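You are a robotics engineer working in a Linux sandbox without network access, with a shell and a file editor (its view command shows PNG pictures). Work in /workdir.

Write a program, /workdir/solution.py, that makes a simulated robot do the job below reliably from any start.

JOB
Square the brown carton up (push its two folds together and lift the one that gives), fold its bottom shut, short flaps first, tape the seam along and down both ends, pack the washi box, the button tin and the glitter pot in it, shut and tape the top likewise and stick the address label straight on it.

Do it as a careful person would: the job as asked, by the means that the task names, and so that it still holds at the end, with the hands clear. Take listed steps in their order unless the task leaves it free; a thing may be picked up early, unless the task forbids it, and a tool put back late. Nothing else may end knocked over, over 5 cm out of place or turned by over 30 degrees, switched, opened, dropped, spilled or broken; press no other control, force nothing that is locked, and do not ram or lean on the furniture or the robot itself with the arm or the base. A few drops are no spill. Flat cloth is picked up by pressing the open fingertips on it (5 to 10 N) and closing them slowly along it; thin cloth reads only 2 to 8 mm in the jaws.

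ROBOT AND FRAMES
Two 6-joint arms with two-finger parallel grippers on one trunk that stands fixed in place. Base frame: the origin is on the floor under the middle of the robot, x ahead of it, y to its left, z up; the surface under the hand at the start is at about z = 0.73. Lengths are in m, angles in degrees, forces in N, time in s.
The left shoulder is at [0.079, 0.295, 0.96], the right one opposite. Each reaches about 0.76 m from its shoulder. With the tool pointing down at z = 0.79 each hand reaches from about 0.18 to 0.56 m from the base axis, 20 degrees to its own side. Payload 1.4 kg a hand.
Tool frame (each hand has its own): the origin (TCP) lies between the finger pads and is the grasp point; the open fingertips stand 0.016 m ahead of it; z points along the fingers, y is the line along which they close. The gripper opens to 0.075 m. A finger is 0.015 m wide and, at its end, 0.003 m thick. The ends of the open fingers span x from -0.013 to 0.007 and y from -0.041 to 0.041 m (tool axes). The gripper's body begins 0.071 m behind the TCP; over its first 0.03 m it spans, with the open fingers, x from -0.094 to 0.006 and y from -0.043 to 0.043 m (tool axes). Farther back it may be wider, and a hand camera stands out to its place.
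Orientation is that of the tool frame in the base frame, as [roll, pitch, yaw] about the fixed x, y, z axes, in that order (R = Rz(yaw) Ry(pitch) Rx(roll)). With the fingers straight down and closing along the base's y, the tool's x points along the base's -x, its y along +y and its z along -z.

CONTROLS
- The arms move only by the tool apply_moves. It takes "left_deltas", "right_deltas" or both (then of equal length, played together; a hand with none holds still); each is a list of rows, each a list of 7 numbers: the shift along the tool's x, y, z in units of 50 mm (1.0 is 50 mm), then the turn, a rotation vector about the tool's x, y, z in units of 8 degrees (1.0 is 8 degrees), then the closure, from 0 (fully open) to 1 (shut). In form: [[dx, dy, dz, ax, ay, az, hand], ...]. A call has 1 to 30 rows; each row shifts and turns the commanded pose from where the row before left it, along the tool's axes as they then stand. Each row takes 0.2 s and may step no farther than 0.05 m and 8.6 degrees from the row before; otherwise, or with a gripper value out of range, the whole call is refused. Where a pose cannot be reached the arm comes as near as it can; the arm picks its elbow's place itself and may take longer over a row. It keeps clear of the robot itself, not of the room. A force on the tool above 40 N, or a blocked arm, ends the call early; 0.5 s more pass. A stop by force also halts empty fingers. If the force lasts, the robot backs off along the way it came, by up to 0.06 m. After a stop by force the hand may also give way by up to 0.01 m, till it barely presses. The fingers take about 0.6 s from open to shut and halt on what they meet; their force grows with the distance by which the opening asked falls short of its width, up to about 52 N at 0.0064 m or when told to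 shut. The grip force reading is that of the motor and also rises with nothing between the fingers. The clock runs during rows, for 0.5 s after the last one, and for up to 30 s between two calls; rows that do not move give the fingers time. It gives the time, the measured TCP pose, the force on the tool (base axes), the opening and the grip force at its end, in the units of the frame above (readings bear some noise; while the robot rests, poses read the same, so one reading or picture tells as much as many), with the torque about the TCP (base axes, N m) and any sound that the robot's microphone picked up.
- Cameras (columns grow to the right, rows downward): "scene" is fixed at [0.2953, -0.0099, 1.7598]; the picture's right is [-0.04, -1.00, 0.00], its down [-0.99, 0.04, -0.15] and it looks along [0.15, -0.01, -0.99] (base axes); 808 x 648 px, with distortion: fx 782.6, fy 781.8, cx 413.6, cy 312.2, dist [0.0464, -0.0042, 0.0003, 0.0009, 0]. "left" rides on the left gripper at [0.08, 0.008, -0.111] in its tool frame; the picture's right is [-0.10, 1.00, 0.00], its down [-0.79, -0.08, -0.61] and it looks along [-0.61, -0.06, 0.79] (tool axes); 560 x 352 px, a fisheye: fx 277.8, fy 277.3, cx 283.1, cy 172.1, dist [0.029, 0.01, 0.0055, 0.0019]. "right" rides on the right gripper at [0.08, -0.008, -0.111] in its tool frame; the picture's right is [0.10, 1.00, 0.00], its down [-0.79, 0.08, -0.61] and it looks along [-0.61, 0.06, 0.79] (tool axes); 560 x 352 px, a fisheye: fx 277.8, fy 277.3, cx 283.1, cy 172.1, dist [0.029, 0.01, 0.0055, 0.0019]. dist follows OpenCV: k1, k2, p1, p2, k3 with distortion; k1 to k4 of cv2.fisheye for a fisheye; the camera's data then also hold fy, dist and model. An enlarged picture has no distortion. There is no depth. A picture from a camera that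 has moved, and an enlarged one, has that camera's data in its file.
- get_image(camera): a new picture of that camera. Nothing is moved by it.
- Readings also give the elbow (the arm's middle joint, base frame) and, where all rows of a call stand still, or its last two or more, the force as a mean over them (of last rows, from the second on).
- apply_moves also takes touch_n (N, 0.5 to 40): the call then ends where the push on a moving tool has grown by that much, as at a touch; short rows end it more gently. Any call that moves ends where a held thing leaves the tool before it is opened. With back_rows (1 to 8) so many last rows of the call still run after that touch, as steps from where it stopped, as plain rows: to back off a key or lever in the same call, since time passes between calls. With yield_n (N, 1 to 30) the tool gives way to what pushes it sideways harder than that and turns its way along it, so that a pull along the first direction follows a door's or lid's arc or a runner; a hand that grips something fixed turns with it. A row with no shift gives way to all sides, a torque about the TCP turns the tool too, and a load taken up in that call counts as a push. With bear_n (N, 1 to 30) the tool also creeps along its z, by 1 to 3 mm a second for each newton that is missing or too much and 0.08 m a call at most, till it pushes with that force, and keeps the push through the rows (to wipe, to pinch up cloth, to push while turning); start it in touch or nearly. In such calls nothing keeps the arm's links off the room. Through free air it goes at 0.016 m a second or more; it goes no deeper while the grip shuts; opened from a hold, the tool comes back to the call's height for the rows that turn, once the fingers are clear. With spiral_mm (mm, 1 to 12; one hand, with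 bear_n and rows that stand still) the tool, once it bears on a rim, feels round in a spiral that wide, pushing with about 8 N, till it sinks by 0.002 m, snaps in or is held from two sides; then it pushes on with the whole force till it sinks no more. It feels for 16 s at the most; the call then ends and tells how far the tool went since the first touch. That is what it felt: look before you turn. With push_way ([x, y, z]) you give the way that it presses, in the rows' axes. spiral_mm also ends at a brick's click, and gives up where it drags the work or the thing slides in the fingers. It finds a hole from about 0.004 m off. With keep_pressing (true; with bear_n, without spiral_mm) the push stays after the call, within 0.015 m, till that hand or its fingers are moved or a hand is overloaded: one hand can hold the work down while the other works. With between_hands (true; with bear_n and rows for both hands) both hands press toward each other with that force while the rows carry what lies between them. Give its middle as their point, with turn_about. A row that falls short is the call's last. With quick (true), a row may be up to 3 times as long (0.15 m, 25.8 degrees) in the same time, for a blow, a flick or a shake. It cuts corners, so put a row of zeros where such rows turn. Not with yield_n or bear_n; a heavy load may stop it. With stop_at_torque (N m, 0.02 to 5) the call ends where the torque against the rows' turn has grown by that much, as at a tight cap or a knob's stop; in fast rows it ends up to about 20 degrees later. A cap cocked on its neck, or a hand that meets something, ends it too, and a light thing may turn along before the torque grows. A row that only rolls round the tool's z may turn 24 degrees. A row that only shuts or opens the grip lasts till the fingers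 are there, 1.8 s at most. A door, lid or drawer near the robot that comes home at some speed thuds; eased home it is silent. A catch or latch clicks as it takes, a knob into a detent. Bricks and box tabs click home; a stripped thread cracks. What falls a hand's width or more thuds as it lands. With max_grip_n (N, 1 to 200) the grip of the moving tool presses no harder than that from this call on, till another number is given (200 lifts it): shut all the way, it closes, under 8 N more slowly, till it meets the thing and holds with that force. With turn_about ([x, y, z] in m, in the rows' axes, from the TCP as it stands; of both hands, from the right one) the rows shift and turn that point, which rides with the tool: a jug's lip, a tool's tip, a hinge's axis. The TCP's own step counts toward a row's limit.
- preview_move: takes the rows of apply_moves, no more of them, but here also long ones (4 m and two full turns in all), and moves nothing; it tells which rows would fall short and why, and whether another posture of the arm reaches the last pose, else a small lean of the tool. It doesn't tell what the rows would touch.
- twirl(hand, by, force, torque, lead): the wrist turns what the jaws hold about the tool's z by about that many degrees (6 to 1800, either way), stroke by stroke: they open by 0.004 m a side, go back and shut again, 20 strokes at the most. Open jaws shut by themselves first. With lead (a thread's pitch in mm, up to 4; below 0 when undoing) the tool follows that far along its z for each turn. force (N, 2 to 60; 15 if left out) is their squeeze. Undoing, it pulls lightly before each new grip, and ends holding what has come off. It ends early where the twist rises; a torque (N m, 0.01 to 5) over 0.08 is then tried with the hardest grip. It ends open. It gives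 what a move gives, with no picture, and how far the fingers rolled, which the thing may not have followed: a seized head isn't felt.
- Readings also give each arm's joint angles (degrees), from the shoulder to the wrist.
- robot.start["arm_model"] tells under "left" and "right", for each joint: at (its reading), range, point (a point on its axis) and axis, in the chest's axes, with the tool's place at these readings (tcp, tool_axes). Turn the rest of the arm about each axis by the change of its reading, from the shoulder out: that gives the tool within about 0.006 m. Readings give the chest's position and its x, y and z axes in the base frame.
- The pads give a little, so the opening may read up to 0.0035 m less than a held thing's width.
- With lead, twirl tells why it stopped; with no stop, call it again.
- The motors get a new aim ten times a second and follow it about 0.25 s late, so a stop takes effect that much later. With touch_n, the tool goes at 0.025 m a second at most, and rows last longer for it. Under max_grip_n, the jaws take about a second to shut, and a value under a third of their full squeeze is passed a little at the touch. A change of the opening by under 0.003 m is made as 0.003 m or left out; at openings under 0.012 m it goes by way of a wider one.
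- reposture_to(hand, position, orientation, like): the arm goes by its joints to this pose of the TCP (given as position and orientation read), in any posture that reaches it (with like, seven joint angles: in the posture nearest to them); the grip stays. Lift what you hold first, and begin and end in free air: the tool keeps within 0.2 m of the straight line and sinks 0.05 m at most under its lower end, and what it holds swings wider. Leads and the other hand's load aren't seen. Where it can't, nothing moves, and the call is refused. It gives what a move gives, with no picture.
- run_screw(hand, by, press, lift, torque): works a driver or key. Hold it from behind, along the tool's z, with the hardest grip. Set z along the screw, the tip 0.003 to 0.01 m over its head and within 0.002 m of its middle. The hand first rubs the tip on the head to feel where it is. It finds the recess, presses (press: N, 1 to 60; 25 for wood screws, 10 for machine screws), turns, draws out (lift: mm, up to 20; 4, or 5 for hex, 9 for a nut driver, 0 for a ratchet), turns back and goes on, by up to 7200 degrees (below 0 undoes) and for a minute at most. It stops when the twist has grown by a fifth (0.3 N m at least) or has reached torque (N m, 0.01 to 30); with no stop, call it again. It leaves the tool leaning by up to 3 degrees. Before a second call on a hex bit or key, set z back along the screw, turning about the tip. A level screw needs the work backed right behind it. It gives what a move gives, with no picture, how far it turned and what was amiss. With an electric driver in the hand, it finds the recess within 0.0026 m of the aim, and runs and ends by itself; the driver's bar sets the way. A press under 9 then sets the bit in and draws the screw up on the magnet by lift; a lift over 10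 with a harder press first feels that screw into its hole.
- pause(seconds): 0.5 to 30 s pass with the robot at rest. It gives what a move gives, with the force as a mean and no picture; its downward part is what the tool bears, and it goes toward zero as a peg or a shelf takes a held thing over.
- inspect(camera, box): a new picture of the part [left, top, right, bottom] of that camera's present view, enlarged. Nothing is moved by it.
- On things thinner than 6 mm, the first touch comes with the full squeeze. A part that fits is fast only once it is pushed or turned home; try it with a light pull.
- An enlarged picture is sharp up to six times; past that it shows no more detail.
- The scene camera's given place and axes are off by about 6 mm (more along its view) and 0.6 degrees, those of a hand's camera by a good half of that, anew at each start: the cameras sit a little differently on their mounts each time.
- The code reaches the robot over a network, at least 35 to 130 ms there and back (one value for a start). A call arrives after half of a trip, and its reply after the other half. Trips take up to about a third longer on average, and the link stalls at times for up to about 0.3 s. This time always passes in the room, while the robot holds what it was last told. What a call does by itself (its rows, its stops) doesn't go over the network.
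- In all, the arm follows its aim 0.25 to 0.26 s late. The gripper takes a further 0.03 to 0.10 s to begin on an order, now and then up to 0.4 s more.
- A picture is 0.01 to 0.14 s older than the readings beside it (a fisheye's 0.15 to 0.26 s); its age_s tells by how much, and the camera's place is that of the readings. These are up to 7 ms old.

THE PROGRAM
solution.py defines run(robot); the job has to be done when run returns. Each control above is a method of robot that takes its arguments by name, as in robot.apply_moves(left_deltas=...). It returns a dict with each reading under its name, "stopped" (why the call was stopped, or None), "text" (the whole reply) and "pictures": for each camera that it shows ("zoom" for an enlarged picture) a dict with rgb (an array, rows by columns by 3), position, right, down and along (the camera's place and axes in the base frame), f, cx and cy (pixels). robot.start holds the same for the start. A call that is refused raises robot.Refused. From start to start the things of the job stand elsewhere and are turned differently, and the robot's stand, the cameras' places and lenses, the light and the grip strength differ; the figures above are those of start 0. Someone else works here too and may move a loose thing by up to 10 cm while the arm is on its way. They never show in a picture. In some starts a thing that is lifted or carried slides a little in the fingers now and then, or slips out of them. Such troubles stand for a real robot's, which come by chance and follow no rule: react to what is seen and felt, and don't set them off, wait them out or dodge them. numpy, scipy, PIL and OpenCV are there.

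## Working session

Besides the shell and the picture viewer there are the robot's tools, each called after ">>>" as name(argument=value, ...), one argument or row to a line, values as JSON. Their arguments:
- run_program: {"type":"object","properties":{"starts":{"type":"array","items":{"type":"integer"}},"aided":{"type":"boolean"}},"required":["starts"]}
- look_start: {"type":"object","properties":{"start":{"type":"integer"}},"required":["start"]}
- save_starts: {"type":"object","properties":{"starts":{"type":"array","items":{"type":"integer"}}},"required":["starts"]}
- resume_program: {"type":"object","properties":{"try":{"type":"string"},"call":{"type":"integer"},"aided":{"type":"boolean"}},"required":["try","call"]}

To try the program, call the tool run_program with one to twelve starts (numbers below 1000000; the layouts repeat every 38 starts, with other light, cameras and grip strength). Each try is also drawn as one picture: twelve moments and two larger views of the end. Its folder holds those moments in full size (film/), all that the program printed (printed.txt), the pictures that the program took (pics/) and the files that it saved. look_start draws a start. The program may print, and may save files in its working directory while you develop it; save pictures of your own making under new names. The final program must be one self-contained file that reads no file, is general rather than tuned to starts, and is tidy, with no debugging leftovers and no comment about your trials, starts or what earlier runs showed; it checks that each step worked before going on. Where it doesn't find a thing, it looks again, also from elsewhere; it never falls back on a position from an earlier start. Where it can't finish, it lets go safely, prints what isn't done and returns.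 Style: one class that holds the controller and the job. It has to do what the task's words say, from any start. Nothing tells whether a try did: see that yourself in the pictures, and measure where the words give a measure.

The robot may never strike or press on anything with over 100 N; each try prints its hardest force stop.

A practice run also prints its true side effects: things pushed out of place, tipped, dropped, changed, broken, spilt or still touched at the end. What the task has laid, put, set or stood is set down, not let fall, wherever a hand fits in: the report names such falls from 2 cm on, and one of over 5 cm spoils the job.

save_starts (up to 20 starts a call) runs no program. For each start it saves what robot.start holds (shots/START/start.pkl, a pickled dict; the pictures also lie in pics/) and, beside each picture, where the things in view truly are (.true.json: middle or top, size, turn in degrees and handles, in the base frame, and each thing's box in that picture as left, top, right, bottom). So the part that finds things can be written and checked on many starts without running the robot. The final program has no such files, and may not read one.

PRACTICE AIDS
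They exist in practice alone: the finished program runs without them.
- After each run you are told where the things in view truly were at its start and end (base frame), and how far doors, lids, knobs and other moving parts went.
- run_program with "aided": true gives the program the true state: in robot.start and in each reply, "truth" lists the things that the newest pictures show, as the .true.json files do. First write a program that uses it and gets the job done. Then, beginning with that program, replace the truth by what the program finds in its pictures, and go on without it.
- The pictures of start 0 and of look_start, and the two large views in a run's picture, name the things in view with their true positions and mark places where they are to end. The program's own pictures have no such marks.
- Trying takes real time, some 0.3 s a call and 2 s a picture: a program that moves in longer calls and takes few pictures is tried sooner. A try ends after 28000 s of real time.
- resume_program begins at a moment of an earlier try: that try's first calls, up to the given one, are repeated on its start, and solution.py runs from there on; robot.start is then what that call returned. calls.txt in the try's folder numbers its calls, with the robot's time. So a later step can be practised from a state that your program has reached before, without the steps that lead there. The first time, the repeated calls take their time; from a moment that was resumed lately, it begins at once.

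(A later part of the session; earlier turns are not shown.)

```bash
cd /workdir && cat src/70_label.py src/80_job.py; cat dev/wrap.py
```

```text
    # The label

    def pinch(self, middle, yaw, way, tilt, shift=0 * Z):
        """The pose that holds a label by its free end, which points toward yaw - 90, shifted in the label's axes.

        way tells from how far round the side the fingers come, how steeply, and which way the camera points."""
        side, slope, flip = way
        frame = turn(Z, yaw)
        axes = frame @ turn(Y, -slope * np.sign(side)) @ turn(X, -tilt) @ turn(Z, side) @ axes_from(Y, flip * X)
        return tip(middle + frame @ (shift + [0.018 * sin(side), -0.041 - 0.007 * abs(sin(side)), 0]), axes)

    def peeling(self, middle, yaw, way, tilt):
        """Poses above the label's free end, before it, on it, and on the way off the feeder."""
        back = -0.04 * turn(Z, way[0] / 2) @ Y
        return [self.pinch(middle, yaw, way, tilt, shift) for shift in (
            back + 0.09 * Z, back, 0 * Z, 0.02 * Z - 0.004 * Y, 0.05 * Z - 0.012 * Y, 0.1 * Z - 0.02 * Y)]

    def laying(self, middle, yaw, way):
        """Poses that lower the drooping label till its far half lies flat."""
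        way = way[0], 5 * (abs(way[0]) > 45), way[2]
        return [self.pinch(middle, yaw, way, tilt, back * Y + up * Z) for back, up, tilt in (
            (0.02, 0.11, 15), (0.018, 0.06, 15), (0.012, 0.04, 20), (0.005, 0.022, 28), (0, 0.009, 33))]

    def dabbing(self, hand, point, up=0):
        return tip(point + up * Z, leaning(hand, 25, 10))

    def plan_laying(self, hand, way, place):
        """Cost, yaw and side of the seam of the best way to lay the label on the carton at a place."""
        other, choices = HANDS[hand == 'left'], [(np.inf, 0, 1)]
        for yaw in self.yaw + np.arange(0, 360, 15):
            for flap in (np.sign(way[0]),) if abs(way[0]) > 25 else (1, -1):
                middle = np.r_[place[:2], UPRIGHT] + flap * LABEL_OFFSET * turn(Z, yaw) @ X
                poses, pin = self.laying(middle, yaw, way), self.dabbing(other, middle + 0.035 * turn(Z, yaw) @ Y)
                reach = min(margin(hand, *poses[0]), margin(hand, *poses[-1]), margin(other, *pin))
                if reach > 9 and SIDE[hand] * poses[-1][1][1, 2] < -0.3 and gap(poses[-1], pin) > 0.01 \
                        and clearance(*poses[-1], self.others('carton')) > 0.02:
                    choices.append((abs(wrap(yaw - self.yaw, 180)) / 10 - min(reach, 25) / 2, yaw, flap))
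        return min(choices)

    def plan_label(self, middle, yaw):
        """The hand, way and tilt with which to take the label, and the carton's place and yaw for laying it."""
        ways = [(side, slope, flip) for side in range(-90, 91, 10) for slope in ((0, 8, 16, 24) if side else (0,))
                for flip in ((1, -1) if abs(side) < 25 else (np.sign(side),))]
        takes = []
        for hand in HANDS:
            for way in ways:
                for tilt in range(0, 61, 10):
                    reach = min(margin(hand, *pose) for pose in self.peeling(middle, yaw, way, tilt)[1:5])
                    if reach > 4:
                        takes.append((0.4 * abs(way[0]) + max(0, tilt - 20) + 2 * way[1] - 2 * min(reach, 12), hand, way, tilt))
        for _, hand, way, tilt in sorted(takes):
            poses = self.peeling(middle, yaw, way, tilt)[1:3]
            for y in (self.place[1], -0.25, -0.33):
                place = np.array([self.place[0], y, TABLE])
                carton = Block(place + WALL * Z, 0, (0.25, 0.25, WALL))
                if min(clearance(*pose, [carton, self.things['leaflet'], self.things['wall']]) for pose in poses) > 0.02:
                    cost, turned, flap = self.plan_laying(hand, way, place)
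                    if cost < np.inf:
                        return hand, way, tilt, place, turned, flap
        raise RuntimeError('the label is out of reach')

    def peel_label(self, hand, way, tilt):
        self.find_label()
        poses = self.peeling(*self.label, way, tilt)
        self.closure[hand] = 0.47
        self.travel(hand, *poses[0])
        self.move(0.02, **{hand: poses[1]})
        self.trim(hand)
        self.trim(hand)
        self.move(0.008, **{hand: poses[2]})
        self.grip(**{hand: SHUT})
        self.move(0.008, **{hand: poses[3:]})

    def lay_label(self, hand, way, yaw, flap):
        """Lays the label on a long flap, pins it with the other hand and lets go."""
        other, yaw = HANDS[hand == 'left'], yaw + wrap(self.yaw - yaw, 180)
        frame = turn(Z, yaw)
        middle = self.middle + 0.004 * Z + flap * LABEL_OFFSET * frame @ X
        poses = self.laying(middle, yaw, way)
        self.travel(hand, *poses[0])
        self.move(0.015, **{hand: poses[1]})
        self.trim(hand)
        self.move(0.008, **{hand: poses[2:]})
        for _ in range(3):
            seen, turned = fit_label(self.look(middle, 0.3), middle, yaw) or (middle, yaw)
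            if abs(turned - yaw) < 2 and np.linalg.norm(seen - middle) < 0.006:
                break
            position, axes = self.goal[hand]
            back = turn(Z, yaw - turned)
            self.move(0.008, 3, **{hand: (middle + back @ (position - seen), back @ axes)})
        pin = middle + 0.035 * frame @ Y
        self.closure[other] = SHUT
        self.travel(other, *self.dabbing(other, pin, 0.04))
        self.trim(other)
        self.move(0.008, **{other: [self.dabbing(other, pin), (*self.dabbing(other, pin), -12 * Z)]})
        self.grip(**{hand: 0.85})
        self.shift(0.008, **{hand: frame @ [0, -0.04, 0.012]})
        self.shift(**{hand: frame @ [0, -0.03, 0.08]})
        self.park(hand)
        self.press_label(other, middle, frame)

    def press_label(self, hand, middle, frame):
        """Dabs the label down all over, from its pinned end on."""
        dabs = [(*self.dabbing(hand, middle + 0.035 * frame @ Y, 0.014), 0 * Z)]
        for row, along in enumerate(np.linspace(0.046, -0.046, 6)):
            for across in np.array([-0.024, 0, 0.024]) * (-1) ** row:
                point = middle + frame @ [across, along, 0]
                dabs += [(*self.dabbing(hand, point, up), -force * Z) for up, force in ((0.014, 0), (0, 12), (0, 12), (0.014, 0))]
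        self.move(0.012, **{hand: dabs})
        self.shift(**{hand: 0.08 * Z})

    def stick_label(self):
        self.find_label()
        hand, way, tilt, place, yaw, flap = self.plan_label(*self.label)
        self.arrange(self.place, wrap(yaw - self.yaw, 180))
        self.arrange(place, wrap(yaw - self.yaw, 180))
        self.peel_label(hand, way, tilt)
        self.lay_label(hand, way, yaw, flap)

    # The job

    def recover(self):
        """Draws the hands back after a stop, and puts down the tape gun where it is still held."""
        for _ in range(4):
            self.sag = {hand: (np.zeros(3), np.eye(3)) for hand in HANDS}
            try:
                if self.hold is not None and self.now['right_opening'] > 0.01:
                    self.lift(0.08, *HANDS)
                    self.lay_gun(self.gun_rest)
                self.hold, self.pivot['right'], self.load['right'] = None, FINGERTIP * Z, (0 * Z, 0 * Z)
                self.lift(0.1, *HANDS)
                return self.park()
            except InterruptedError:
                continue

    def insist(self, what, step, done, tries=4):
        """Repeats a step till a look shows that it has worked."""
        for _ in range(tries):
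            try:
                step()
            except InterruptedError:
                self.recover()
            if done():
                return
        raise RuntimeError(f'{what} did not work')

    def find_goods(self):
        """Looks where the feeder and the goods that are not yet packed are."""
        self.find_label()
        for name in GOODS.keys() & self.things.keys():
            self.find_thing(name)

    def prepare(self):
        """Looks the table over, chooses the work place and clears the tape gun from it."""
        self.survey()
        self.label = np.array([self.edge + 0.27, 0.2, LABEL_HEIGHT]), 0
        self.find_label()
        mat = feeder_parts(*self.label)[0]
        self.things.update({name: Block(mat.top + size[2] * Z, 0, size) for name, size in GOODS.items()},
                           carton=Block(np.array([self.edge + 0.18, -0.24, TABLE]), 0, (0, 0, 0)))
        self.find_carton(LYING)
        self.calibrate()
        self.find_goods()
        nearest = min(self.things[name].top[1] - np.hypot(*self.things[name].size[:2]) / 2 for name in (*GOODS, 'feeder'))
        front = np.array([self.edge, np.clip(nearest - 0.19, -0.21, -0.15), TABLE])
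        self.place = np.r_[np.clip(self.edge + min(0.2, distance(front, self.things['leaflet']) - 0.2), 0.405, 0.47), front[1:]]
        self.gun = self.gun_rest = np.array([np.clip(self.edge + 0.07, 0.3, 0.4), -0.65, HANDLE_HEIGHT]), 24
        self.bring_gun(self.gun_rest)

    def work_on_carton(self, what, step, done, *levels):
        """Repeats a step till a look at the carton shows that it has worked."""
        self.insist(what, step, lambda: self.find_carton(*levels) and done())

    def open_carton(self):
        self.find_carton()
        self.work_on_carton('placing the flat carton', self.slide_flat, lambda: np.linalg.norm(self.middle - self.place) < 0.03 and abs(self.yaw) < 10)
        self.work_on_carton('squaring the carton', self.square_up, lambda: self.shear > 70)
        self.work_on_carton('standing the carton up', self.stand_up, lambda: self.level == UPENDED, LYING, UPENDED)

    def fold(self):
        def short_flaps():
            if self.flaps[2:].max() > 3:
                self.spread_long_flaps()
                self.find_carton()
            if abs(self.yaw) > 25 or np.linalg.norm((self.middle - self.place)[:2]) > 0.05:
                self.arrange(self.place, -self.yaw)
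            self.fold_short_flaps()

        self.work_on_carton('folding the short flaps', short_flaps, lambda: self.flaps[:2].min() > 45)
        self.work_on_carton('folding the long flaps', self.fold_long_flaps, lambda: self.flaps[2:].min() > 35)

    def tape(self):
        for by in (0, -180):
            self.arrange(self.place, wrap(HEADING - self.yaw, 180) + by)
            self.insist('taping', self.tape_half, self.half_taped)

    def close_bottom(self):
        self.fold()
        self.tape()

    def turn_carton_over(self):
        self.arrange(self.place, wrap(HEADING - self.yaw, 180))
        self.work_on_carton('turning the carton over', lambda: self.turn_over(np.array([self.place[0], -0.34, TABLE])),
                            lambda: self.level == UPRIGHT, UPENDED, UPRIGHT)

    def pack_goods(self):
        for name in GOODS:
            self.find_goods()
            self.pack(name)

    def close_top(self):
        self.find_carton()
        self.arrange(self.place, wrap(HEADING - self.yaw, 180))
        self.fold()
        self.tape()

    def put_gun_back(self):
        self.find_carton()
        self.arrange(self.place, 0)
        self.bring_gun(self.gun_home)

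    def work(self):
        steps = [self.prepare, self.open_carton, self.close_bottom, self.turn_carton_over, self.pack_goods, self.close_top,
                 self.stick_label, self.put_gun_back]
        try:
            while steps:
                steps[0]()
                steps.pop(0)
            self.park()
        except (RuntimeError, InterruptedError, self.robot.Refused) as trouble:
            print(f'Stopped because {trouble}. Not done:', ', '.join(step.__name__.replace('_', ' ') for step in steps))
            self.recover()

# ---------------------------------------------------------------- dev
import pickle, glob, copy
np.set_printoptions(precision=3,suppress=True,linewidth=220)
class Proxy:
    def __init__(s,robot,dev): s._r=robot;s._d=dev;s.start=robot.start;s.Refused=robot.Refused
    def __getattr__(s,k):
        f=getattr(s._r,k)
        def call(**kw):
            r=f(**kw);s._d.n+=1;s._d.after(k,kw,r);s._d.save();return r
        return call
SKIP={'robot','now','f','sf','n','start'}
class Dev(Packer):
    aided=True
    def __init__(s,robot,run=None,call=0,old=False):
        s.n=call;ME[:]=[s];s._lf=open('looks.pkl','wb');s.f=open('log.txt','w');s.sf=open('state.pkl','wb');s.truth={};s.watch=True
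        for t in robot.start.get('truth',[]): s.truth[t['name']]=t
        Packer.__init__(s,Proxy(robot,s))
        if run:
            f=open(glob.glob(f'/workdir/runs/{run}/state.pkl')[0],'rb');now=s.truth
            if 1:
                try:
                    while True:
                        n,d,r=pickle.load(f)
                        if n==call: s.__dict__.update(d);st=r
                except EOFError: pass
            if hasattr(s,'things'): s.things={n:Block(*q) for n,q in s.things.items()}
            s.truth.update(now if type(robot).__name__!='Fake' else {})
            if type(robot).__name__=='Fake': robot.set(s.aim);s.now=dict(robot.r)
    def save(s):
        pickle.dump((s.n,{k:({n:tuple(q) for n,q in v.items()} if k=='things' else v) for k,v in s.__dict__.items() if k not in SKIP and not k.startswith('_') and not callable(v)},{k:v for k,v in s.now.items() if k not in('pictures','text','truth','arm_model')}),s.sf);s.sf.flush()
    def log(s,*a): print(*a,file=s.f,flush=True)
    def after(s,name,kw,r):
        for t in r.get('truth',[]): s.truth[t['name']]=t
        s._last=r.get('truth',[])
        if name in('get_image','inspect') and not s.fake(): s.note(name,kw,r)
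        if name!='apply_moves': return s.log(f'{s.n:3d} {name}',*[v for v in kw.values()])
        import sys
        f=sys._getframe(2)
        while f.f_code.co_name in('play','move','swing','shift','grip','trim','through','lift'): last=f.f_code.co_name;f=f.f_back
        s.now=r
        for h in HANDS:
            if h+'_deltas' not in kw: continue
            p,R=s.pose(h);t=p+R@s.pivot[h];a=s.goal[h]
            s.log(f"{s.n:3d} {r['clock']:.0f} {f.f_code.co_name[:9]}:{last[:2]} {h[0]}",np.round(t*1000).astype(int),'e',np.round((t-a[0]-a[1]@s.pivot[h])*1000).astype(int),np.round(turn_vector(R@a[1].T)).astype(int),'F',np.round(r[h+'_contact_force']).astype(int),'o',round(r[h+'_opening']*1000),'m',round(margin(h,*s.aim[h])),r['stopped'] or '',*[f'{k[:70]}:{str(v)[:90]}' for k,v in r.items() if k not in('stopped','text','clock','truth','pictures','arm_model') and not k.startswith(('left_','right_','chest')) and 'allow' not in k and 'so far' not in k])
        if s.watch and 'truth' in r: s.angles()
    def angles(s):
        T=s.truth;n=lambda k:round(T.get('brown carton '+k,{}).get('now',-999));t=T.get('brown carton',{})
        line=' '.join(map(str,['      wall',n('left wall'),'B',[n(k+' bottom flap') for k in('left','right','front','back')],'T',[n(k+' top flap') for k in('left','right','front','back')],T.get('brown carton inside',{}).get('top'),t.get('yaw'),t.get('tilt')])).replace(', ',',')
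        if line!=getattr(s,'_line',''): s.log(line);s._line=line
    def fake(s): return type(s.robot._r).__name__=='Fake'
    def note(s,name,kw,r):
        import sys
        f=sys._getframe(2);names=[]
        while f and len(names)<6: names.append(f.f_code.co_name);f=f.f_back
        names=[n for n in names if n not in('look','glance','call','after','<lambda>','views','search')]
        pickle.dump(dict(n=s.n,by=names,cam=kw.get('camera'),kind=name,truth=r.get('truth'),all=copy.deepcopy(s.truth),pose={h:s.pose(h) for h in HANDS},opening={h:s.now[h+'_opening'] for h in HANDS},
            **{k:getattr(s,k,None) for k in('middle','yaw','place','gun','level','flaps','hold','wood','eye_error','label')},things={n:tuple(q) for n,q in s.things.items()}),s._lf);s._lf.flush()
    def true_rim(s,z):
        c=[];T={t['name']:t for t in s._last};ref=s.truth['brown carton inside']['top'] if 'brown carton inside' in T else None
        if 'brown carton inside' in T: t=T['brown carton inside'];c=[(np.array(t['top']),t['yaw'])]
        W={n:np.array(t['centre']) for n,t in T.items() if n=='brown carton' or n.startswith('brown') and(n.endswith('wall') or n.endswith('flap'))}
        if ref is None: ref=np.mean(list(W.values()),0)
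        for n,t in T.items():
            if n=='brown carton': yaw=t['yaw'];d=0.0817*turn(Z,yaw)@Y
            elif n.startswith('brown') and n.endswith('wall'):
                v=np.array(t['centre'])-t['pivot'];yaw=np.degrees(np.arctan2(v[1],v[0]));d=turn(Z,yaw)@Y*(0.0817 if 'back' in n else 0.1117);yaw+=0 if 'back' in n else 90
            else: continue
            c.append((min((np.array(t['centre'])+k*d for k in(1,-1)),key=lambda p:np.linalg.norm((p-ref)[:2])),yaw))
        if not c:
            for n,t in T.items():
                if n.endswith('flap') and('front' in n or 'back' in n) and t['pivot'][2]>z-0.02:
                    v=np.array(t['centre'])-t['pivot'];d=unit(v*[1,1,0]);c.append((np.array(t['pivot'])+0.0817*d,np.degrees(np.arctan2(d[1],d[0]))+90))
        y0=c[0][1];return np.r_[np.mean([p for p,_ in c],0)[:2],z],wrap(y0+np.mean([wrap(y-y0,180) for _,y in c])+90,180)
    def seen(s): return {t['name']:t for t in getattr(s,'_last',[])}
    def find_carton(s,*levels):
        if s.fake():
            s.park();c=s.look();first=not hasattr(s,'level');s.level=levels[-1] if levels else s.level;t=s.truth.get('brown carton',{'centre':[.45,-.1],'yaw':-90})
            if s.level==LYING: s.middle,s.yaw=(np.r_[t['centre'][:2],TABLE],t['yaw']+90) if not hasattr(s,'_slid') else (s.place,0)
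            else: s.middle=np.r_[(s.place if levels==(LYING,UPENDED) else s.things['carton'].top)[:2],s.level]
            s.shear=90;s.flaps=np.array([60,60,60,60.]) if hasattr(s,'_folded') else np.array([60,60,0,0.]);s.things['carton']=carton_block(s.middle,s.yaw,s.shear,s.flaps);return c
        c=Packer.find_carton(s,*levels);T=s.seen();e=''
        try:
            if s.level==LYING: t=T['brown carton'];m,y=np.array(t['centre']),t['yaw']+90
            else: m,y=s.true_rim(s.level)
            e=f'err {mm(s.middle-m)[:2]} {wrap(s.yaw-y,180):.1f}'
        except Exception: pass
        s.log('      carton',{LYING:'L',UPENDED:'B',UPRIGHT:'T'}[s.level],mm(s.middle)[:2],round(s.yaw),round(s.shear),s.flaps.astype(int),e);s.angles();return c
    def slide_flat(s): Packer.slide_flat(s);s._slid=1
    def fold_long_flaps(s): Packer.fold_long_flaps(s);s._folded=1
    def turn_over(s,*a): Packer.turn_over(s,*a);s.__dict__.pop('_folded',0)
    def slide(s,place,by):
        a=Packer.slide(s,place,by)
        if s.fake(): s.yaw=wrap(s.yaw+a,180)
        return a
    def calibrate(s):
        Packer.calibrate(s);s.log('      eye',mm(s.eye_error),'edge',s.edge)
        if s.fake(): s.eye_error*=0
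    def sight_gun(s):
        if s.fake(): s.flipped=False;s.gun=s.gun if s.gun_home else (np.r_[s.truth['red tape gun']['handles'][0][:2],HANDLE_HEIGHT],s.truth['red tape gun']['yaw']) if 'handles' in s.truth.get('red tape gun',{}) else (np.array([0.456,-0.455,0.759]),-21);return True
        r=Packer.sight_gun(s);t=s.seen().get('red tape gun',{})
        s.log('      gun',r,'FLIPPED'*int(r and s.flipped),mm(s.gun[0])[:2],round(s.gun[1]),Q,*(('err',mm(s.gun[0]-t['handles'][0]),round(wrap(s.gun[1]-t['yaw']),1),t.get('tilt')) if 'handles' in t else ()));return r
    def half_taped(s):
        r=Packer.half_taped(s) or s.fake();s.log('      taped',r,COVER[-3:]);return r
    def find_label(s):
        if s.fake(): t=s.truth['address label'];s.search=lambda *a:(np.r_[t['centre'][:2],LABEL_HEIGHT],t['yaw'])
        Packer.find_label(s);t=s.seen().get('address label');s.log('      label',mm(s.label[0])[:2],round(s.label[1]),Q,*(('err',mm(s.label[0]-t['centre']),round(wrap(s.label[1]-t['yaw']),1)) if t else ()))
    def find_thing(s,n):
        if s.fake():
            if not hasattr(s,'place'): t=s.truth[n];s.things[n]=Block(np.r_[t['centre'][:2],MAT+GOODS[n][2]],t['yaw'],GOODS[n])
        else: Packer.find_thing(s,n)
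    def is_packed(s,n):
        r=Packer.is_packed(s,n) or s.fake();s.log('      packed',n,r);return r
    def draw_near(s,name):
        s.log('      draw near',name);Packer.draw_near(s,name)
        if s.fake(): print('draw',name);s.things[name]=s.things[name]._replace(top=s.tip_of('left')-0.05*Z)
    def plan_label(s,*a):
        r=Packer.plan_label(s,*a);s.log('      label plan',r)
        if s.fake(): print('label',r)
        return r
    def recover(s): s.log('      recover');Packer.recover(s)
    def go(s,*steps):
        try:
            for k in steps: getattr(s,k)() if isinstance(k,str) else k()
            s.park()
        except (RuntimeError,InterruptedError) as e: print('STOP',str(e)[:100]);s.recover()
    def onward(s,first):
        A='prepare open_carton close_bottom turn_carton_over pack_goods close_top stick_label put_gun_back'.split();return A[A.index(first):]
mm=lambda v:np.round(np.array(v)*1000).astype(int)
Q=0;COVER=[];ME=[]
def _wrap():
    g=globals();f0,f1,f2,f3=fit_solids,fit_thing,fit_label,tape_cover
    def solids(*a): r=f0(*a);g['Q']=round(float(r[1]),2);return r
    def thing(c,n,near,reach):
        s=ME[0]
        if s.fake(): return s.things[n]
        b=f1(c,n,near,reach);t=s.seen().get(n);s.log('      thing',n[:6],c.get('model','scene')[:5],b and mm(b.top)[:2],Q,*(('err',b and mm(b.top-t['centre']-GOODS[n][2]/2*Z),b and n[0]=='w' and round(wrap(b.yaw-t['yaw'],180)) or '',t.get('tilt') or '') if t else ()));return b
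    def label(c,m,y):
        s=ME[0]
        if s.fake(): return m,y
        r=f2(c,m,y);t=s.seen().get('address label');s.log('      LABEL',r and (mm(r[0]-m)[:2],round(r[1]-y,1)),Q,*(('true',mm(t['centre']-m),round(wrap(t['yaw']-y,180),1),t.get('tilt')) if t else ()));return r
    def cover(c,p): r=f3(c,p);COVER.append(round(float(r[31:35].mean()),2));return r
    g.update(fit_solids=solids,fit_thing=thing,fit_label=label,tape_cover=cover)
_wrap()
```

```bash
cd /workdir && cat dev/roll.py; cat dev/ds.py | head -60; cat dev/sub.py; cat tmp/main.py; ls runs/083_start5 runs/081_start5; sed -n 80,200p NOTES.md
```

```text
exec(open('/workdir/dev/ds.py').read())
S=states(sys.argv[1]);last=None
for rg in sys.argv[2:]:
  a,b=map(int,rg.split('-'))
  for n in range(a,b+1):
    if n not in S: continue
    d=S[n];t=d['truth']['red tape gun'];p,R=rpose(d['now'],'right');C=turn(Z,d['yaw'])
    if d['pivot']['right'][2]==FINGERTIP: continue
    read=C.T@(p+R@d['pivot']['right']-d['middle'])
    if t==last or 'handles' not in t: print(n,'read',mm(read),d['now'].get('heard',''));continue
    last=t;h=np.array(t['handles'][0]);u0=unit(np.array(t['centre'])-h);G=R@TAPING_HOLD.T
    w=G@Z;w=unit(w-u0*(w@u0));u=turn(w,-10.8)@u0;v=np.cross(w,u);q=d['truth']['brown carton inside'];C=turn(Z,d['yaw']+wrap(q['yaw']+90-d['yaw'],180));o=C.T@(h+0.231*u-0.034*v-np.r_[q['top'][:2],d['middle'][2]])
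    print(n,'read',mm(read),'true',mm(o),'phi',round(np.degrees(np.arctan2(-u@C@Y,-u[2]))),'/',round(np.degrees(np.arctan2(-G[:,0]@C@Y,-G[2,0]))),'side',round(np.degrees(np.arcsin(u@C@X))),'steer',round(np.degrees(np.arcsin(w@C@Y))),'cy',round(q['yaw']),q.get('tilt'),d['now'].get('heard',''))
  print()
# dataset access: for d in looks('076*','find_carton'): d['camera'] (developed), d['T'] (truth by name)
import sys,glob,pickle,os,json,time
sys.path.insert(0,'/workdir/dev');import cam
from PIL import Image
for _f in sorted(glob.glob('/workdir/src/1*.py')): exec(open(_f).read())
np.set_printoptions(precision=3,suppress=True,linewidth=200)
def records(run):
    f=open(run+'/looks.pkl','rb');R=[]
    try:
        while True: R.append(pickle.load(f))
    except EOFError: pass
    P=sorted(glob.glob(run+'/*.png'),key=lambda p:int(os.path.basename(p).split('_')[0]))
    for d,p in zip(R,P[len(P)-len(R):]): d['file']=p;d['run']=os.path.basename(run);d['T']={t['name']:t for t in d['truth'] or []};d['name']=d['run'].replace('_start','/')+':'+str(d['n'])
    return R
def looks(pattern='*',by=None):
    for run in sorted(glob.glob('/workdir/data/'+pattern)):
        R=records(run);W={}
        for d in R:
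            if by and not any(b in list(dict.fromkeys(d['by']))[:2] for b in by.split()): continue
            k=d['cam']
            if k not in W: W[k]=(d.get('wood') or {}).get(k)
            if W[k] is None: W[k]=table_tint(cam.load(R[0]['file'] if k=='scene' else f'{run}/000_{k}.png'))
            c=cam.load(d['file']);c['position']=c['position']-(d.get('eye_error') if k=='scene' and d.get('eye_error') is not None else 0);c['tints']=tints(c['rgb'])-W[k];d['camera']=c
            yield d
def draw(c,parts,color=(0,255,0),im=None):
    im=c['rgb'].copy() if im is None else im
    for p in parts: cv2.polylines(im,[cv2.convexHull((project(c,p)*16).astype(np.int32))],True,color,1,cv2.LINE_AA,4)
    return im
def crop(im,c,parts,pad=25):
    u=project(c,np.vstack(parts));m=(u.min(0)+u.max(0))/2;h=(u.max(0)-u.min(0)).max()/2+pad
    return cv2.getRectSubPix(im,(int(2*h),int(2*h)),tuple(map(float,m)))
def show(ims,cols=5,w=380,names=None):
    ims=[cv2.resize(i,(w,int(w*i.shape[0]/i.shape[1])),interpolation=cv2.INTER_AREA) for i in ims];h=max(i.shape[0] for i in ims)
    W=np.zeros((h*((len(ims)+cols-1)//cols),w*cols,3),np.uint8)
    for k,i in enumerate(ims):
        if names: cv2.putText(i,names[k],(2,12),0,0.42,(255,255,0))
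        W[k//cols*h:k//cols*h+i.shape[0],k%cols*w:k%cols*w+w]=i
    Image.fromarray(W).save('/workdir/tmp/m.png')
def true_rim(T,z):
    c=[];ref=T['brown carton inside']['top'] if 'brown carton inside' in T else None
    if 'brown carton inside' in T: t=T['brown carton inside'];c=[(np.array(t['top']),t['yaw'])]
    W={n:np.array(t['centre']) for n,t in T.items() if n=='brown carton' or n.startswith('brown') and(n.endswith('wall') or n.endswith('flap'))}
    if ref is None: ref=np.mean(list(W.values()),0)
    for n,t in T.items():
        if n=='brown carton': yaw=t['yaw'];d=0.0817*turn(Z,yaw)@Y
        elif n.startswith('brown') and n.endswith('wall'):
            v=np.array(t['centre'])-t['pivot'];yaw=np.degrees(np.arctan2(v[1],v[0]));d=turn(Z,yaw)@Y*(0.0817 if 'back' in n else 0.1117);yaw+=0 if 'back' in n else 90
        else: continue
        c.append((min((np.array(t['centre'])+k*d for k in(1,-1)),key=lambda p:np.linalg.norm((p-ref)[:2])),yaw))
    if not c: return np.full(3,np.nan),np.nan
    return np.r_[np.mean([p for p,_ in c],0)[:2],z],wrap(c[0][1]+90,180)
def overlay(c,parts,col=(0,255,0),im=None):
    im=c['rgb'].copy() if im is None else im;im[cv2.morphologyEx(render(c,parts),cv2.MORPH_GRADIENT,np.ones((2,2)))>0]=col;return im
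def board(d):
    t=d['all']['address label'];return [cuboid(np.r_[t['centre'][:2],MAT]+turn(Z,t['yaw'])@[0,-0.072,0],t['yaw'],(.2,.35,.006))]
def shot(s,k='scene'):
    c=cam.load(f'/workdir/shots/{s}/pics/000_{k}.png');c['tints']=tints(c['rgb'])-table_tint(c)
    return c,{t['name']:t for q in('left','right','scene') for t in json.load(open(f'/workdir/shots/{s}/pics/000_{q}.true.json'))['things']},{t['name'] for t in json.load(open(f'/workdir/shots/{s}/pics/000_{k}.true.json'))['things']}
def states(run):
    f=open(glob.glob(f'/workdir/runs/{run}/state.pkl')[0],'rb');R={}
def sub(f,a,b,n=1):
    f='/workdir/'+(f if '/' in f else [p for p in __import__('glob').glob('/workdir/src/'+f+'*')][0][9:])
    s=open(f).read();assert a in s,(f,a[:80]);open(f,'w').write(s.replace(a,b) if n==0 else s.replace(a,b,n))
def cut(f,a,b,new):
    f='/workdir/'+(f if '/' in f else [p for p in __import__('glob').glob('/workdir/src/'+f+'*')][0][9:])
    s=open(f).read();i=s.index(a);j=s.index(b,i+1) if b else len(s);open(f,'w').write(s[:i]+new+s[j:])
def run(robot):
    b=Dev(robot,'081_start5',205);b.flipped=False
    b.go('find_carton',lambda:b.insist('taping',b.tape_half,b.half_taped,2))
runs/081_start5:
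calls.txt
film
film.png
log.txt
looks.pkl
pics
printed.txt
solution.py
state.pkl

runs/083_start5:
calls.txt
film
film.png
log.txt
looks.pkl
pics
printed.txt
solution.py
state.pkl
```

```bash
cd /workdir && for s in 0 13 18 22 5; do echo "== $s"; sed 's/\[ */[/g; s/  */ /g; s/-999/?/g' runs/081_start$s/log.txt | grep -E "taped|hold_down:mo|tape_half:sw" | cut -c1-120 | grep -E "taped|tape_half"; done
```

```text
== 0
144 280 tape_half:sw r [510 -330 960] e [-9 6 -1] [2 2 -1] F [5 -4 -2] o 22 m 40 
 taped True 0 [1.0, 1.0, 1.0]
205 413 tape_half:sw r [518 -332 959] e [-8 4 -2] [2 2 -1] F [3 -3 -4] o 22 m 39 
 taped False 0 [1.0, 0.55, 0.45]
241 487 tape_half:sw r [524 -334 959] e [-7 3 -2] [2 2 -1] F [0 1 -7] o 22 m 40 
 taped False 0 [1.0, 0.56, 0.46]
277 560 tape_half:sw r [528 -336 958] e [-8 3 -3] [2 2 -2] F [2 -1 -4] o 22 m 41 
 taped False 0 [1.0, 0.7, 0.46]
314 640 tape_half:sw r [533 -337 959] e [-7 4 -2] [2 2 -2] F [5 -2 -1] o 22 m 42 
 taped False 0 [1.0, 0.66, 0.47]
== 13
138 278 tape_half:sw r [498 -358 960] e [-7 4 -1] [2 2 -1] F [5 -4 0] o 22 m 36 
 taped False 0 [0.33, 0.5, 0.43]
175 358 tape_half:sw r [499 -354 961] e [-7 4 0] [2 2 -1] F [5 -3 -1] o 22 m 36 
 taped True -2 [1.0, 1.0, 1.0]
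236 490 tape_half:sw r [510 -355 961] e [-8 6 0] [2 2 -1] F [1 0 -7] o 22 m 37 
 taped False -3 [1.0, 0.67, 0.65]
278 583 tape_half:sw r [517 -354 961] e [-7 6 0] [2 2 -2] F [6 -5 -1] o 22 m 38 
 taped True -5 [1.0, 1.0, 1.0]
== 18
136 284 tape_half:sw r [507 -352 959] e [-7 5 -2] [2 2 -1] F [5 -4 0] o 22 m 38 
 taped True 0 [1.0, 1.0, 1.0]
197 420 tape_half:sw r [522 -350 956] e [-7 6 -5] [2 3 -1] F [2 0 -5] o 22 m 37 
 taped True 0 [1.0, 1.0, 1.0]
== 22
138 273 tape_half:sw r [514 -335 955] e [-5 3 -6] [1 2 -1] F [3 -3 -3] o 22 m 39 
 taped True 0 [1.0, 0.89, 1.0]
199 405 tape_half:sw r [518 -335 956] e [-6 4 -5] [1 2 -1] F [-1 2 -7] o 22 m 40 
 taped False 0 [1.0, 0.79, 0.64]
236 483 tape_half:sw r [523 -335 956] e [-6 3 -5] [1 2 -1] F [6 -4 -1] o 22 m 41 
 taped False 0 [1.0, 0.78, 0.63]
273 561 tape_half:sw r [525 -332 956] e [-6 5 -5] [2 2 -1] F [6 -4 0] o 22 m 41 
 taped False 0 [1.0, 1.0, 1.0]
310 637 tape_half:sw r [525 -332 955] e [-6 5 -6] [2 2 -1] F [5 -3 -1] o 22 m 41 
 taped True 0 [1.0, 1.0, 1.0]
== 5
139 283 tape_half:sw r [453 -364 963] e [-7 7 2] [2 2 -1] F [3 -4 -1] o 22 m 30 
 taped True 0 [1.0, 1.0, 1.0]
200 416 tape_half:sw r [444 -342 981] e [-20 30 20] [19 14 -15] F [0 0 -1] o 0 m 32 stopped in row 17 (right hand): the 
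 taped False 0 [0.19, 0.14, 0.02]
```

```bash
cd /workdir && sed 's/\[ */[/g; s/  */ /g; s/-999/?/g' runs/081_start0/log.txt | awk '/^ ?12[0-9] /{p=1} /^ ?160 /{p=0} /^ ?19[0-9] /{p=1} /^ ?226 /{p=0} p' | cut -c1-150
```

```text
120 pause 10
121 232 fold_long:mo l [430 -78 1004] e [8 -5 7] [-2 -1 1] F [-5 3 -2] o 0 m 40 
121 232 fold_long:mo r [512 -97 1009] e [-1 1 -2] [0 -1 1] F [0 0 -2] o 0 m 40 
 wall 89 B [88,88,53,53] T [0,0,0,1] [0.461,-0.147,0.901] -97.0 90
122 237 park:sw l [283 287 1041] e [3 -2 1] [-1 -1 0] F [0 0 -1] o 0 m 25 
122 237 park:sw r [9 -596 1038] e [1 -1 -2] [0 0 0] F [0 -3 2] o 0 m 32 
123 inspect scene [272, 80, 759, 494]
 carton B [458 -147] -7 88 [88 88 52 52] err [-1 0] 0.7
124 242 slide:sw l [474 6 971] e [-2 6 -5] [1 0 0] F [-6 2 -1] o 0 m 48 
124 242 slide:sw r [441 -298 973] e [1 -3 -3] [-1 0 -1] F [-4 3 -2] o 0 m 19 
125 244 slide:mo l [472 -3 882] e [-3 3 -1] [1 1 0] F [-1 1 2] o 0 m 60 
125 244 slide:mo r [434 -287 883] e [-7 0 0] [0 1 0] F [0 -1 1] o 0 m 40 
126 244 slide:tr l [476 -7 883] e [1 0 0] [0 0 0] F [-6 2 0] o 0 m 60 
126 244 slide:tr r [442 -288 881] e [1 -1 -2] [0 0 0] F [-4 2 1] o 0 m 41 
127 246 slide:mo l [476 -36 879] e [5 8 -4] [1 -1 0] F [-2 10 3] o 0 m 63 
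127 246 slide:mo r [448 -259 877] e [2 -9 -6] [-2 0 0] F [3 -8 1] o 0 m 47 
 wall 90 B [88,88,53,52] T [0,0,-1,1] [0.465,-0.147,0.901] -98.0 90
128 248 slide:th l [436 -17 879] e [2 -1 -4] [0 0 1] F [3 -3 0] o 0 m 65 
128 248 slide:th r [513 -286 882] e [7 -2 -1] [-1 -1 -1] F [-5 3 -1] o 0 m 41 
 wall 90 B [87,87,53,52] T [0,0,-1,1] [0.471,-0.148,0.901] -75.0 90
129 250 slide:mo l [442 -15 976] e [9 -4 0] [-1 -1 1] F [0 0 -2] o 0 m 57 
129 250 slide:mo r [516 -291 972] e [9 -3 -4] [-1 -1 0] F [0 1 -1] o 0 m 21 
130 254 park:sw l [284 286 1040] e [4 -2 0] [-1 -1 0] F [1 -1 2] o 0 m 25 
130 254 park:sw r [8 -593 1039] e [1 2 -1] [1 0 1] F [1 -1 3] o 0 m 32 
131 inspect scene [278, 76, 764, 489]
 carton B [469 -147] 15 88 [88 88 52 52] err [-1 1] 0.5
132 258 hold_down:sw l [447 -75 1009] e [-4 4 -2] [1 1 1] F [-6 4 -4] o 75 m 22 
133 259 hold_down:mo l [445 -75 965] e [-6 4 -6] [2 2 1] F [6 -6 1] o 75 m 41 
134 260 hold_down:tr l [452 -80 971] e [2 -1 0] [0 0 0] F [-3 1 -3] o 75 m 42 
135 263 hold_down:mo l [454 -78 907] e [4 1 -4] [0 -1 0] F [-3 4 20] o 74 m 51 
 wall 90 B [90,90,83,90] T [0,0,-4,4] [0.475,-0.147,0.901] -75.0 90
136 266 take_gun:sw r [416 -631 876] e [-1 -3 -1] [-1 0 1] F [-4 4 0] o 75 m 16 
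 wall 90 B [90,90,84,90] T [0,0,-4,5] [0.476,-0.147,0.901] -75.0 90
137 267 take_gun:mo r [411 -626 816] e [-6 2 -1] [1 1 0] F [0 0 1] o 75 m 16 
138 268 take_gun:tr r [417 -630 816] e [0 -2 -1] [0 0 0] F [0 1 2] o 75 m 15 
139 get_image right
 gun True [388 -652] 24 0.33 err [7 -2 0] 0.7 0
140 271 take_gun:mo r [426 -636 738] e [1 -1 1] [-1 0 0] F [-1 0 2] o 75 m 15 
141 272 take_gun:gr r [427 -637 737] e [2 -1 0] [-1 -1 0] F [1 -4 4] o 22 m 15 
142 274 take_gun:sh r [427 -638 808] e [2 -3 -4] [-1 0 0] F [0 0 -7] o 22 m 14 
 wall 90 B [90,90,84,90] T [0,0,-4,5] [0.477,-0.147,0.901] -75.0 90
143 276 tape_half:sh r [429 -639 909] e [4 -3 -3] [-1 -1 0] F [0 0 -7] o 22 m 14 
144 280 tape_half:sw r [510 -330 960] e [-9 6 -1] [2 2 -1] F [5 -4 -2] o 22 m 40 
 wall 90 B [90,90,84,90] T [0,0,-5,6] [0.477,-0.147,0.901] -75.0 90
145 282 tape_half:mo r [495 -296 849] e [-15 7 0] [1 2 1] F [0 -1 -2] o 22 m 43 
146 283 tape_half:tr r [513 -303 850] e [3 -1 1] [0 -1 0] F [-2 2 -3] o 22 m 44 
147 286 tape_half:mo r [506 -259 853] e [5 10 4] [1 -2 2] F [6 -13 -4] o 22 m 37 
148 288 tape_half:mo r [507 -258 895] e [6 11 4] [1 -2 2] F [2 -9 -8] o 22 m 37 heard:rip, rip
149 290 tape_half:mo r [474 -213 936] e [-27 55 21] [10 3 4] F [-2 2 -8] o 22 m 39 
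 wall 89 B [90,90,85,90] T [0,0,-4,6] [0.478,-0.144,0.901] -75.0 90
150 292 tape_half:mo r [484 -237 913] e [-10 7 -10] [2 2 1] F [1 0 5] o 22 m 55 
 wall 89 B [90,90,90,90] T [0,0,-6,10] [0.483,-0.143,0.9] -75.0 90
151 298 tape_half:mo r [468 -128 915] e [6 -5 -8] [-1 -1 1] F [0 -2 4] o 22 m 61 heard:rip, rip, rip
 wall 89 B [90,90,90,90] T [0,0,-7,11] [0.485,-0.142,0.9] -75.0 90
152 300 tape_half:mo r [487 -170 1034] e [14 -4 3] [0 -2 -1] F [-5 2 -9] o 22 m 62 heard:snap
 wall 89 B [90,90,90,90] T [0,0,-4,11] [0.485,-0.142,0.9] -75.0 90
153 302 tape_half:mo r [531 -342 1012] e [12 -6 1] [-1 -2 -2] F [-5 4 -9] o 22 m 35 
154 304 tape_half:li l [461 -83 1018] e [10 -4 7] [-2 -3 -1] F [-6 4 -4] o 75 m 21 
 wall 89 B [90,90,90,90] T [0,0,-1,11] [0.472,-0.142,0.901] -76.0 90
155 308 lay_gun:sw r [423 -633 816] e [4 0 4] [-1 -1 2] F [-4 6 -4] o 22 m 16 
156 310 lay_gun:mo r [420 -631 777] e [1 2 5] [1 0 1] F [1 0 -2] o 22 m 16 
157 311 lay_gun:tr r [420 -634 773] e [1 -1 1] [0 0 0] F [0 0 -2] o 22 m 16 
158 312 lay_gun:mo r [420 -633 743] e [1 0 1] [0 0 0] F [-2 3 -2] o 22 m 16 
159 314 lay_gun:mo r [421 -634 737] e [2 0 0] [0 -1 0] F [-3 4 4] o 22 m 16 
190 383 slide:mo l [444 -14 952] e [11 -3 1] [-1 -2 1] F [1 0 -2] o 0 m 63 
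190 383 slide:mo r [516 -290 946] e [9 -1 -5] [-1 -1 0] F [1 0 -2] o 0 m 27 
191 387 park:sw l [284 287 1043] e [5 -2 3] [-1 -1 0] F [1 -1 2] o 0 m 25 
191 387 park:sw r [13 -594 1039] e [5 2 -1] [1 -1 1] F [-1 -2 3] o 0 m 32 
192 inspect scene [278, 76, 764, 489]
 carton B [472 -148] 16 87 [90 90 90 90] err [-3 3] 1.5
193 391 hold_down:sw l [451 -77 1007] e [-2 3 -4] [1 1 1] F [-6 4 -3] o 75 m 21 
194 392 hold_down:mo l [448 -76 963] e [-4 5 -8] [1 1 1] F [6 -5 1] o 75 m 42 
195 393 hold_down:tr l [454 -81 970] e [1 -1 -1] [0 0 0] F [-1 0 -1] o 75 m 41 
196 396 hold_down:mo l [461 -72 905] e [8 9 -6] [3 -2 1] F [-4 6 20] o 75 m 51 
 wall 89 B [90,90,90,90] T [0,0,12,-4] [0.496,-0.15,0.9] 106.0 89
197 400 take_gun:sw r [419 -637 875] e [0 -4 -2] [-2 0 2] F [-4 6 -1] o 75 m 16 
 wall 89 B [90,90,90,90] T [0,0,12,-4] [0.497,-0.15,0.9] 106.0 89
198 401 take_gun:mo r [417 -632 818] e [-2 1 1] [1 1 0] F [0 0 2] o 75 m 16 
199 402 take_gun:tr r [420 -636 816] e [1 -3 -1] [0 0 0] F [-1 -1 2] o 75 m 16 
200 get_image right
 gun True [384 -651] 23 0.33 err [6 -2 0] 0.3 0
201 404 take_gun:mo r [422 -635 736] e [0 -1 -1] [0 0 0] F [-2 2 1] o 75 m 15 
202 405 take_gun:gr r [422 -636 735] e [1 -2 -2] [-1 0 0] F [-1 0 1] o 22 m 15 
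203 407 take_gun:sh r [423 -639 807] e [1 -4 -5] [-1 0 0] F [1 0 -7] o 22 m 15 
204 409 tape_half:sh r [426 -642 908] e [4 -7 -3] [-2 -1 0] F [0 0 -6] o 22 m 15 
205 413 tape_half:sw r [518 -332 959] e [-8 4 -2] [2 2 -1] F [3 -3 -4] o 22 m 39 
 wall 89 B [90,90,90,90] T [0,0,13,-4] [0.497,-0.15,0.9] 106.0 89
206 415 tape_half:mo r [503 -298 848] e [-13 4 -1] [1 2 0] F [-1 -1 -1] o 22 m 42 
207 416 tape_half:tr r [516 -303 848] e [0 0 -1] [0 0 0] F [-5 1 -5] o 22 m 43 
208 419 tape_half:mo r [513 -263 852] e [7 5 3] [1 -2 2] F [6 -13 -4] o 22 m 36 
209 421 tape_half:mo r [514 -262 893] e [8 7 2] [1 -2 2] F [3 -9 -9] o 22 m 36 heard:rip
210 423 tape_half:mo r [472 -208 938] e [-34 61 23] [12 5 5] F [0 -1 -7] o 22 m 38 heard:rip
211 426 tape_half:mo r [488 -240 914] e [-12 10 -9] [2 3 1] F [-1 0 4] o 22 m 54 
212 431 tape_half:mo r [476 -132 916] e [11 -8 -7] [-2 -1 0] F [4 -2 7] o 22 m 62 heard:snap
213 434 tape_half:mo r [491 -171 1035] e [14 -3 4] [0 -2 -1] F [-3 1 -8] o 22 m 61 
214 436 tape_half:mo r [537 -341 1013] e [11 -5 2] [-1 -2 -2] F [-5 4 -9] o 22 m 28 
215 438 tape_half:li l [462 -86 1020] e [10 -5 9] [-1 -3 -1] F [-5 4 -2] o 75 m 20 
 wall 89 B [90,90,90,90] T [0,0,13,0] [0.484,-0.152,0.901] 105.0 90
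216 442 lay_gun:sw r [424 -633 816] e [5 1 4] [-1 -2 1] F [0 1 -2] o 22 m 16 
217 443 lay_gun:mo r [420 -629 775] e [1 4 3] [1 -1 0] F [0 0 -2] o 22 m 16 
218 444 lay_gun:tr r [419 -633 772] e [0 1 0] [0 0 0] F [-3 6 -2] o 22 m 16 
219 446 lay_gun:mo r [419 -634 742] e [0 -1 0] [0 0 0] F [-2 3 -1] o 22 m 16 
220 447 lay_gun:mo r [419 -637 735] e [0 -3 -2] [-1 0 0] F [-3 4 3] o 22 m 16 
221 449 lay_gun:gr r [420 -636 735] e [1 -3 -2] [-1 0 0] F [-1 0 1] o 75 m 16 
222 451 lay_gun:sh r [420 -640 850] e [1 -6 -7] [-1 -1 0] F [0 -1 -1] o 75 m 16 
223 451 rise:li r [420 -638 878] e [1 -5 -7] [-1 0 0] F [1 0 -2] o 75 m 16 
224 454 travel:sw r [519 -291 972] e [-2 -1 -6] [-2 -1 1] F [0 0 0] o 75 m 7 
225 455 travel:mo r [520 -290 939] e [-2 -1 1] [0 0 0] F [0 0 2] o 75 m 9 
 wall 89 B [90,90,90,90] T [0,0,1,0] [0.484,-0.152,0.901] 105.0 90
```

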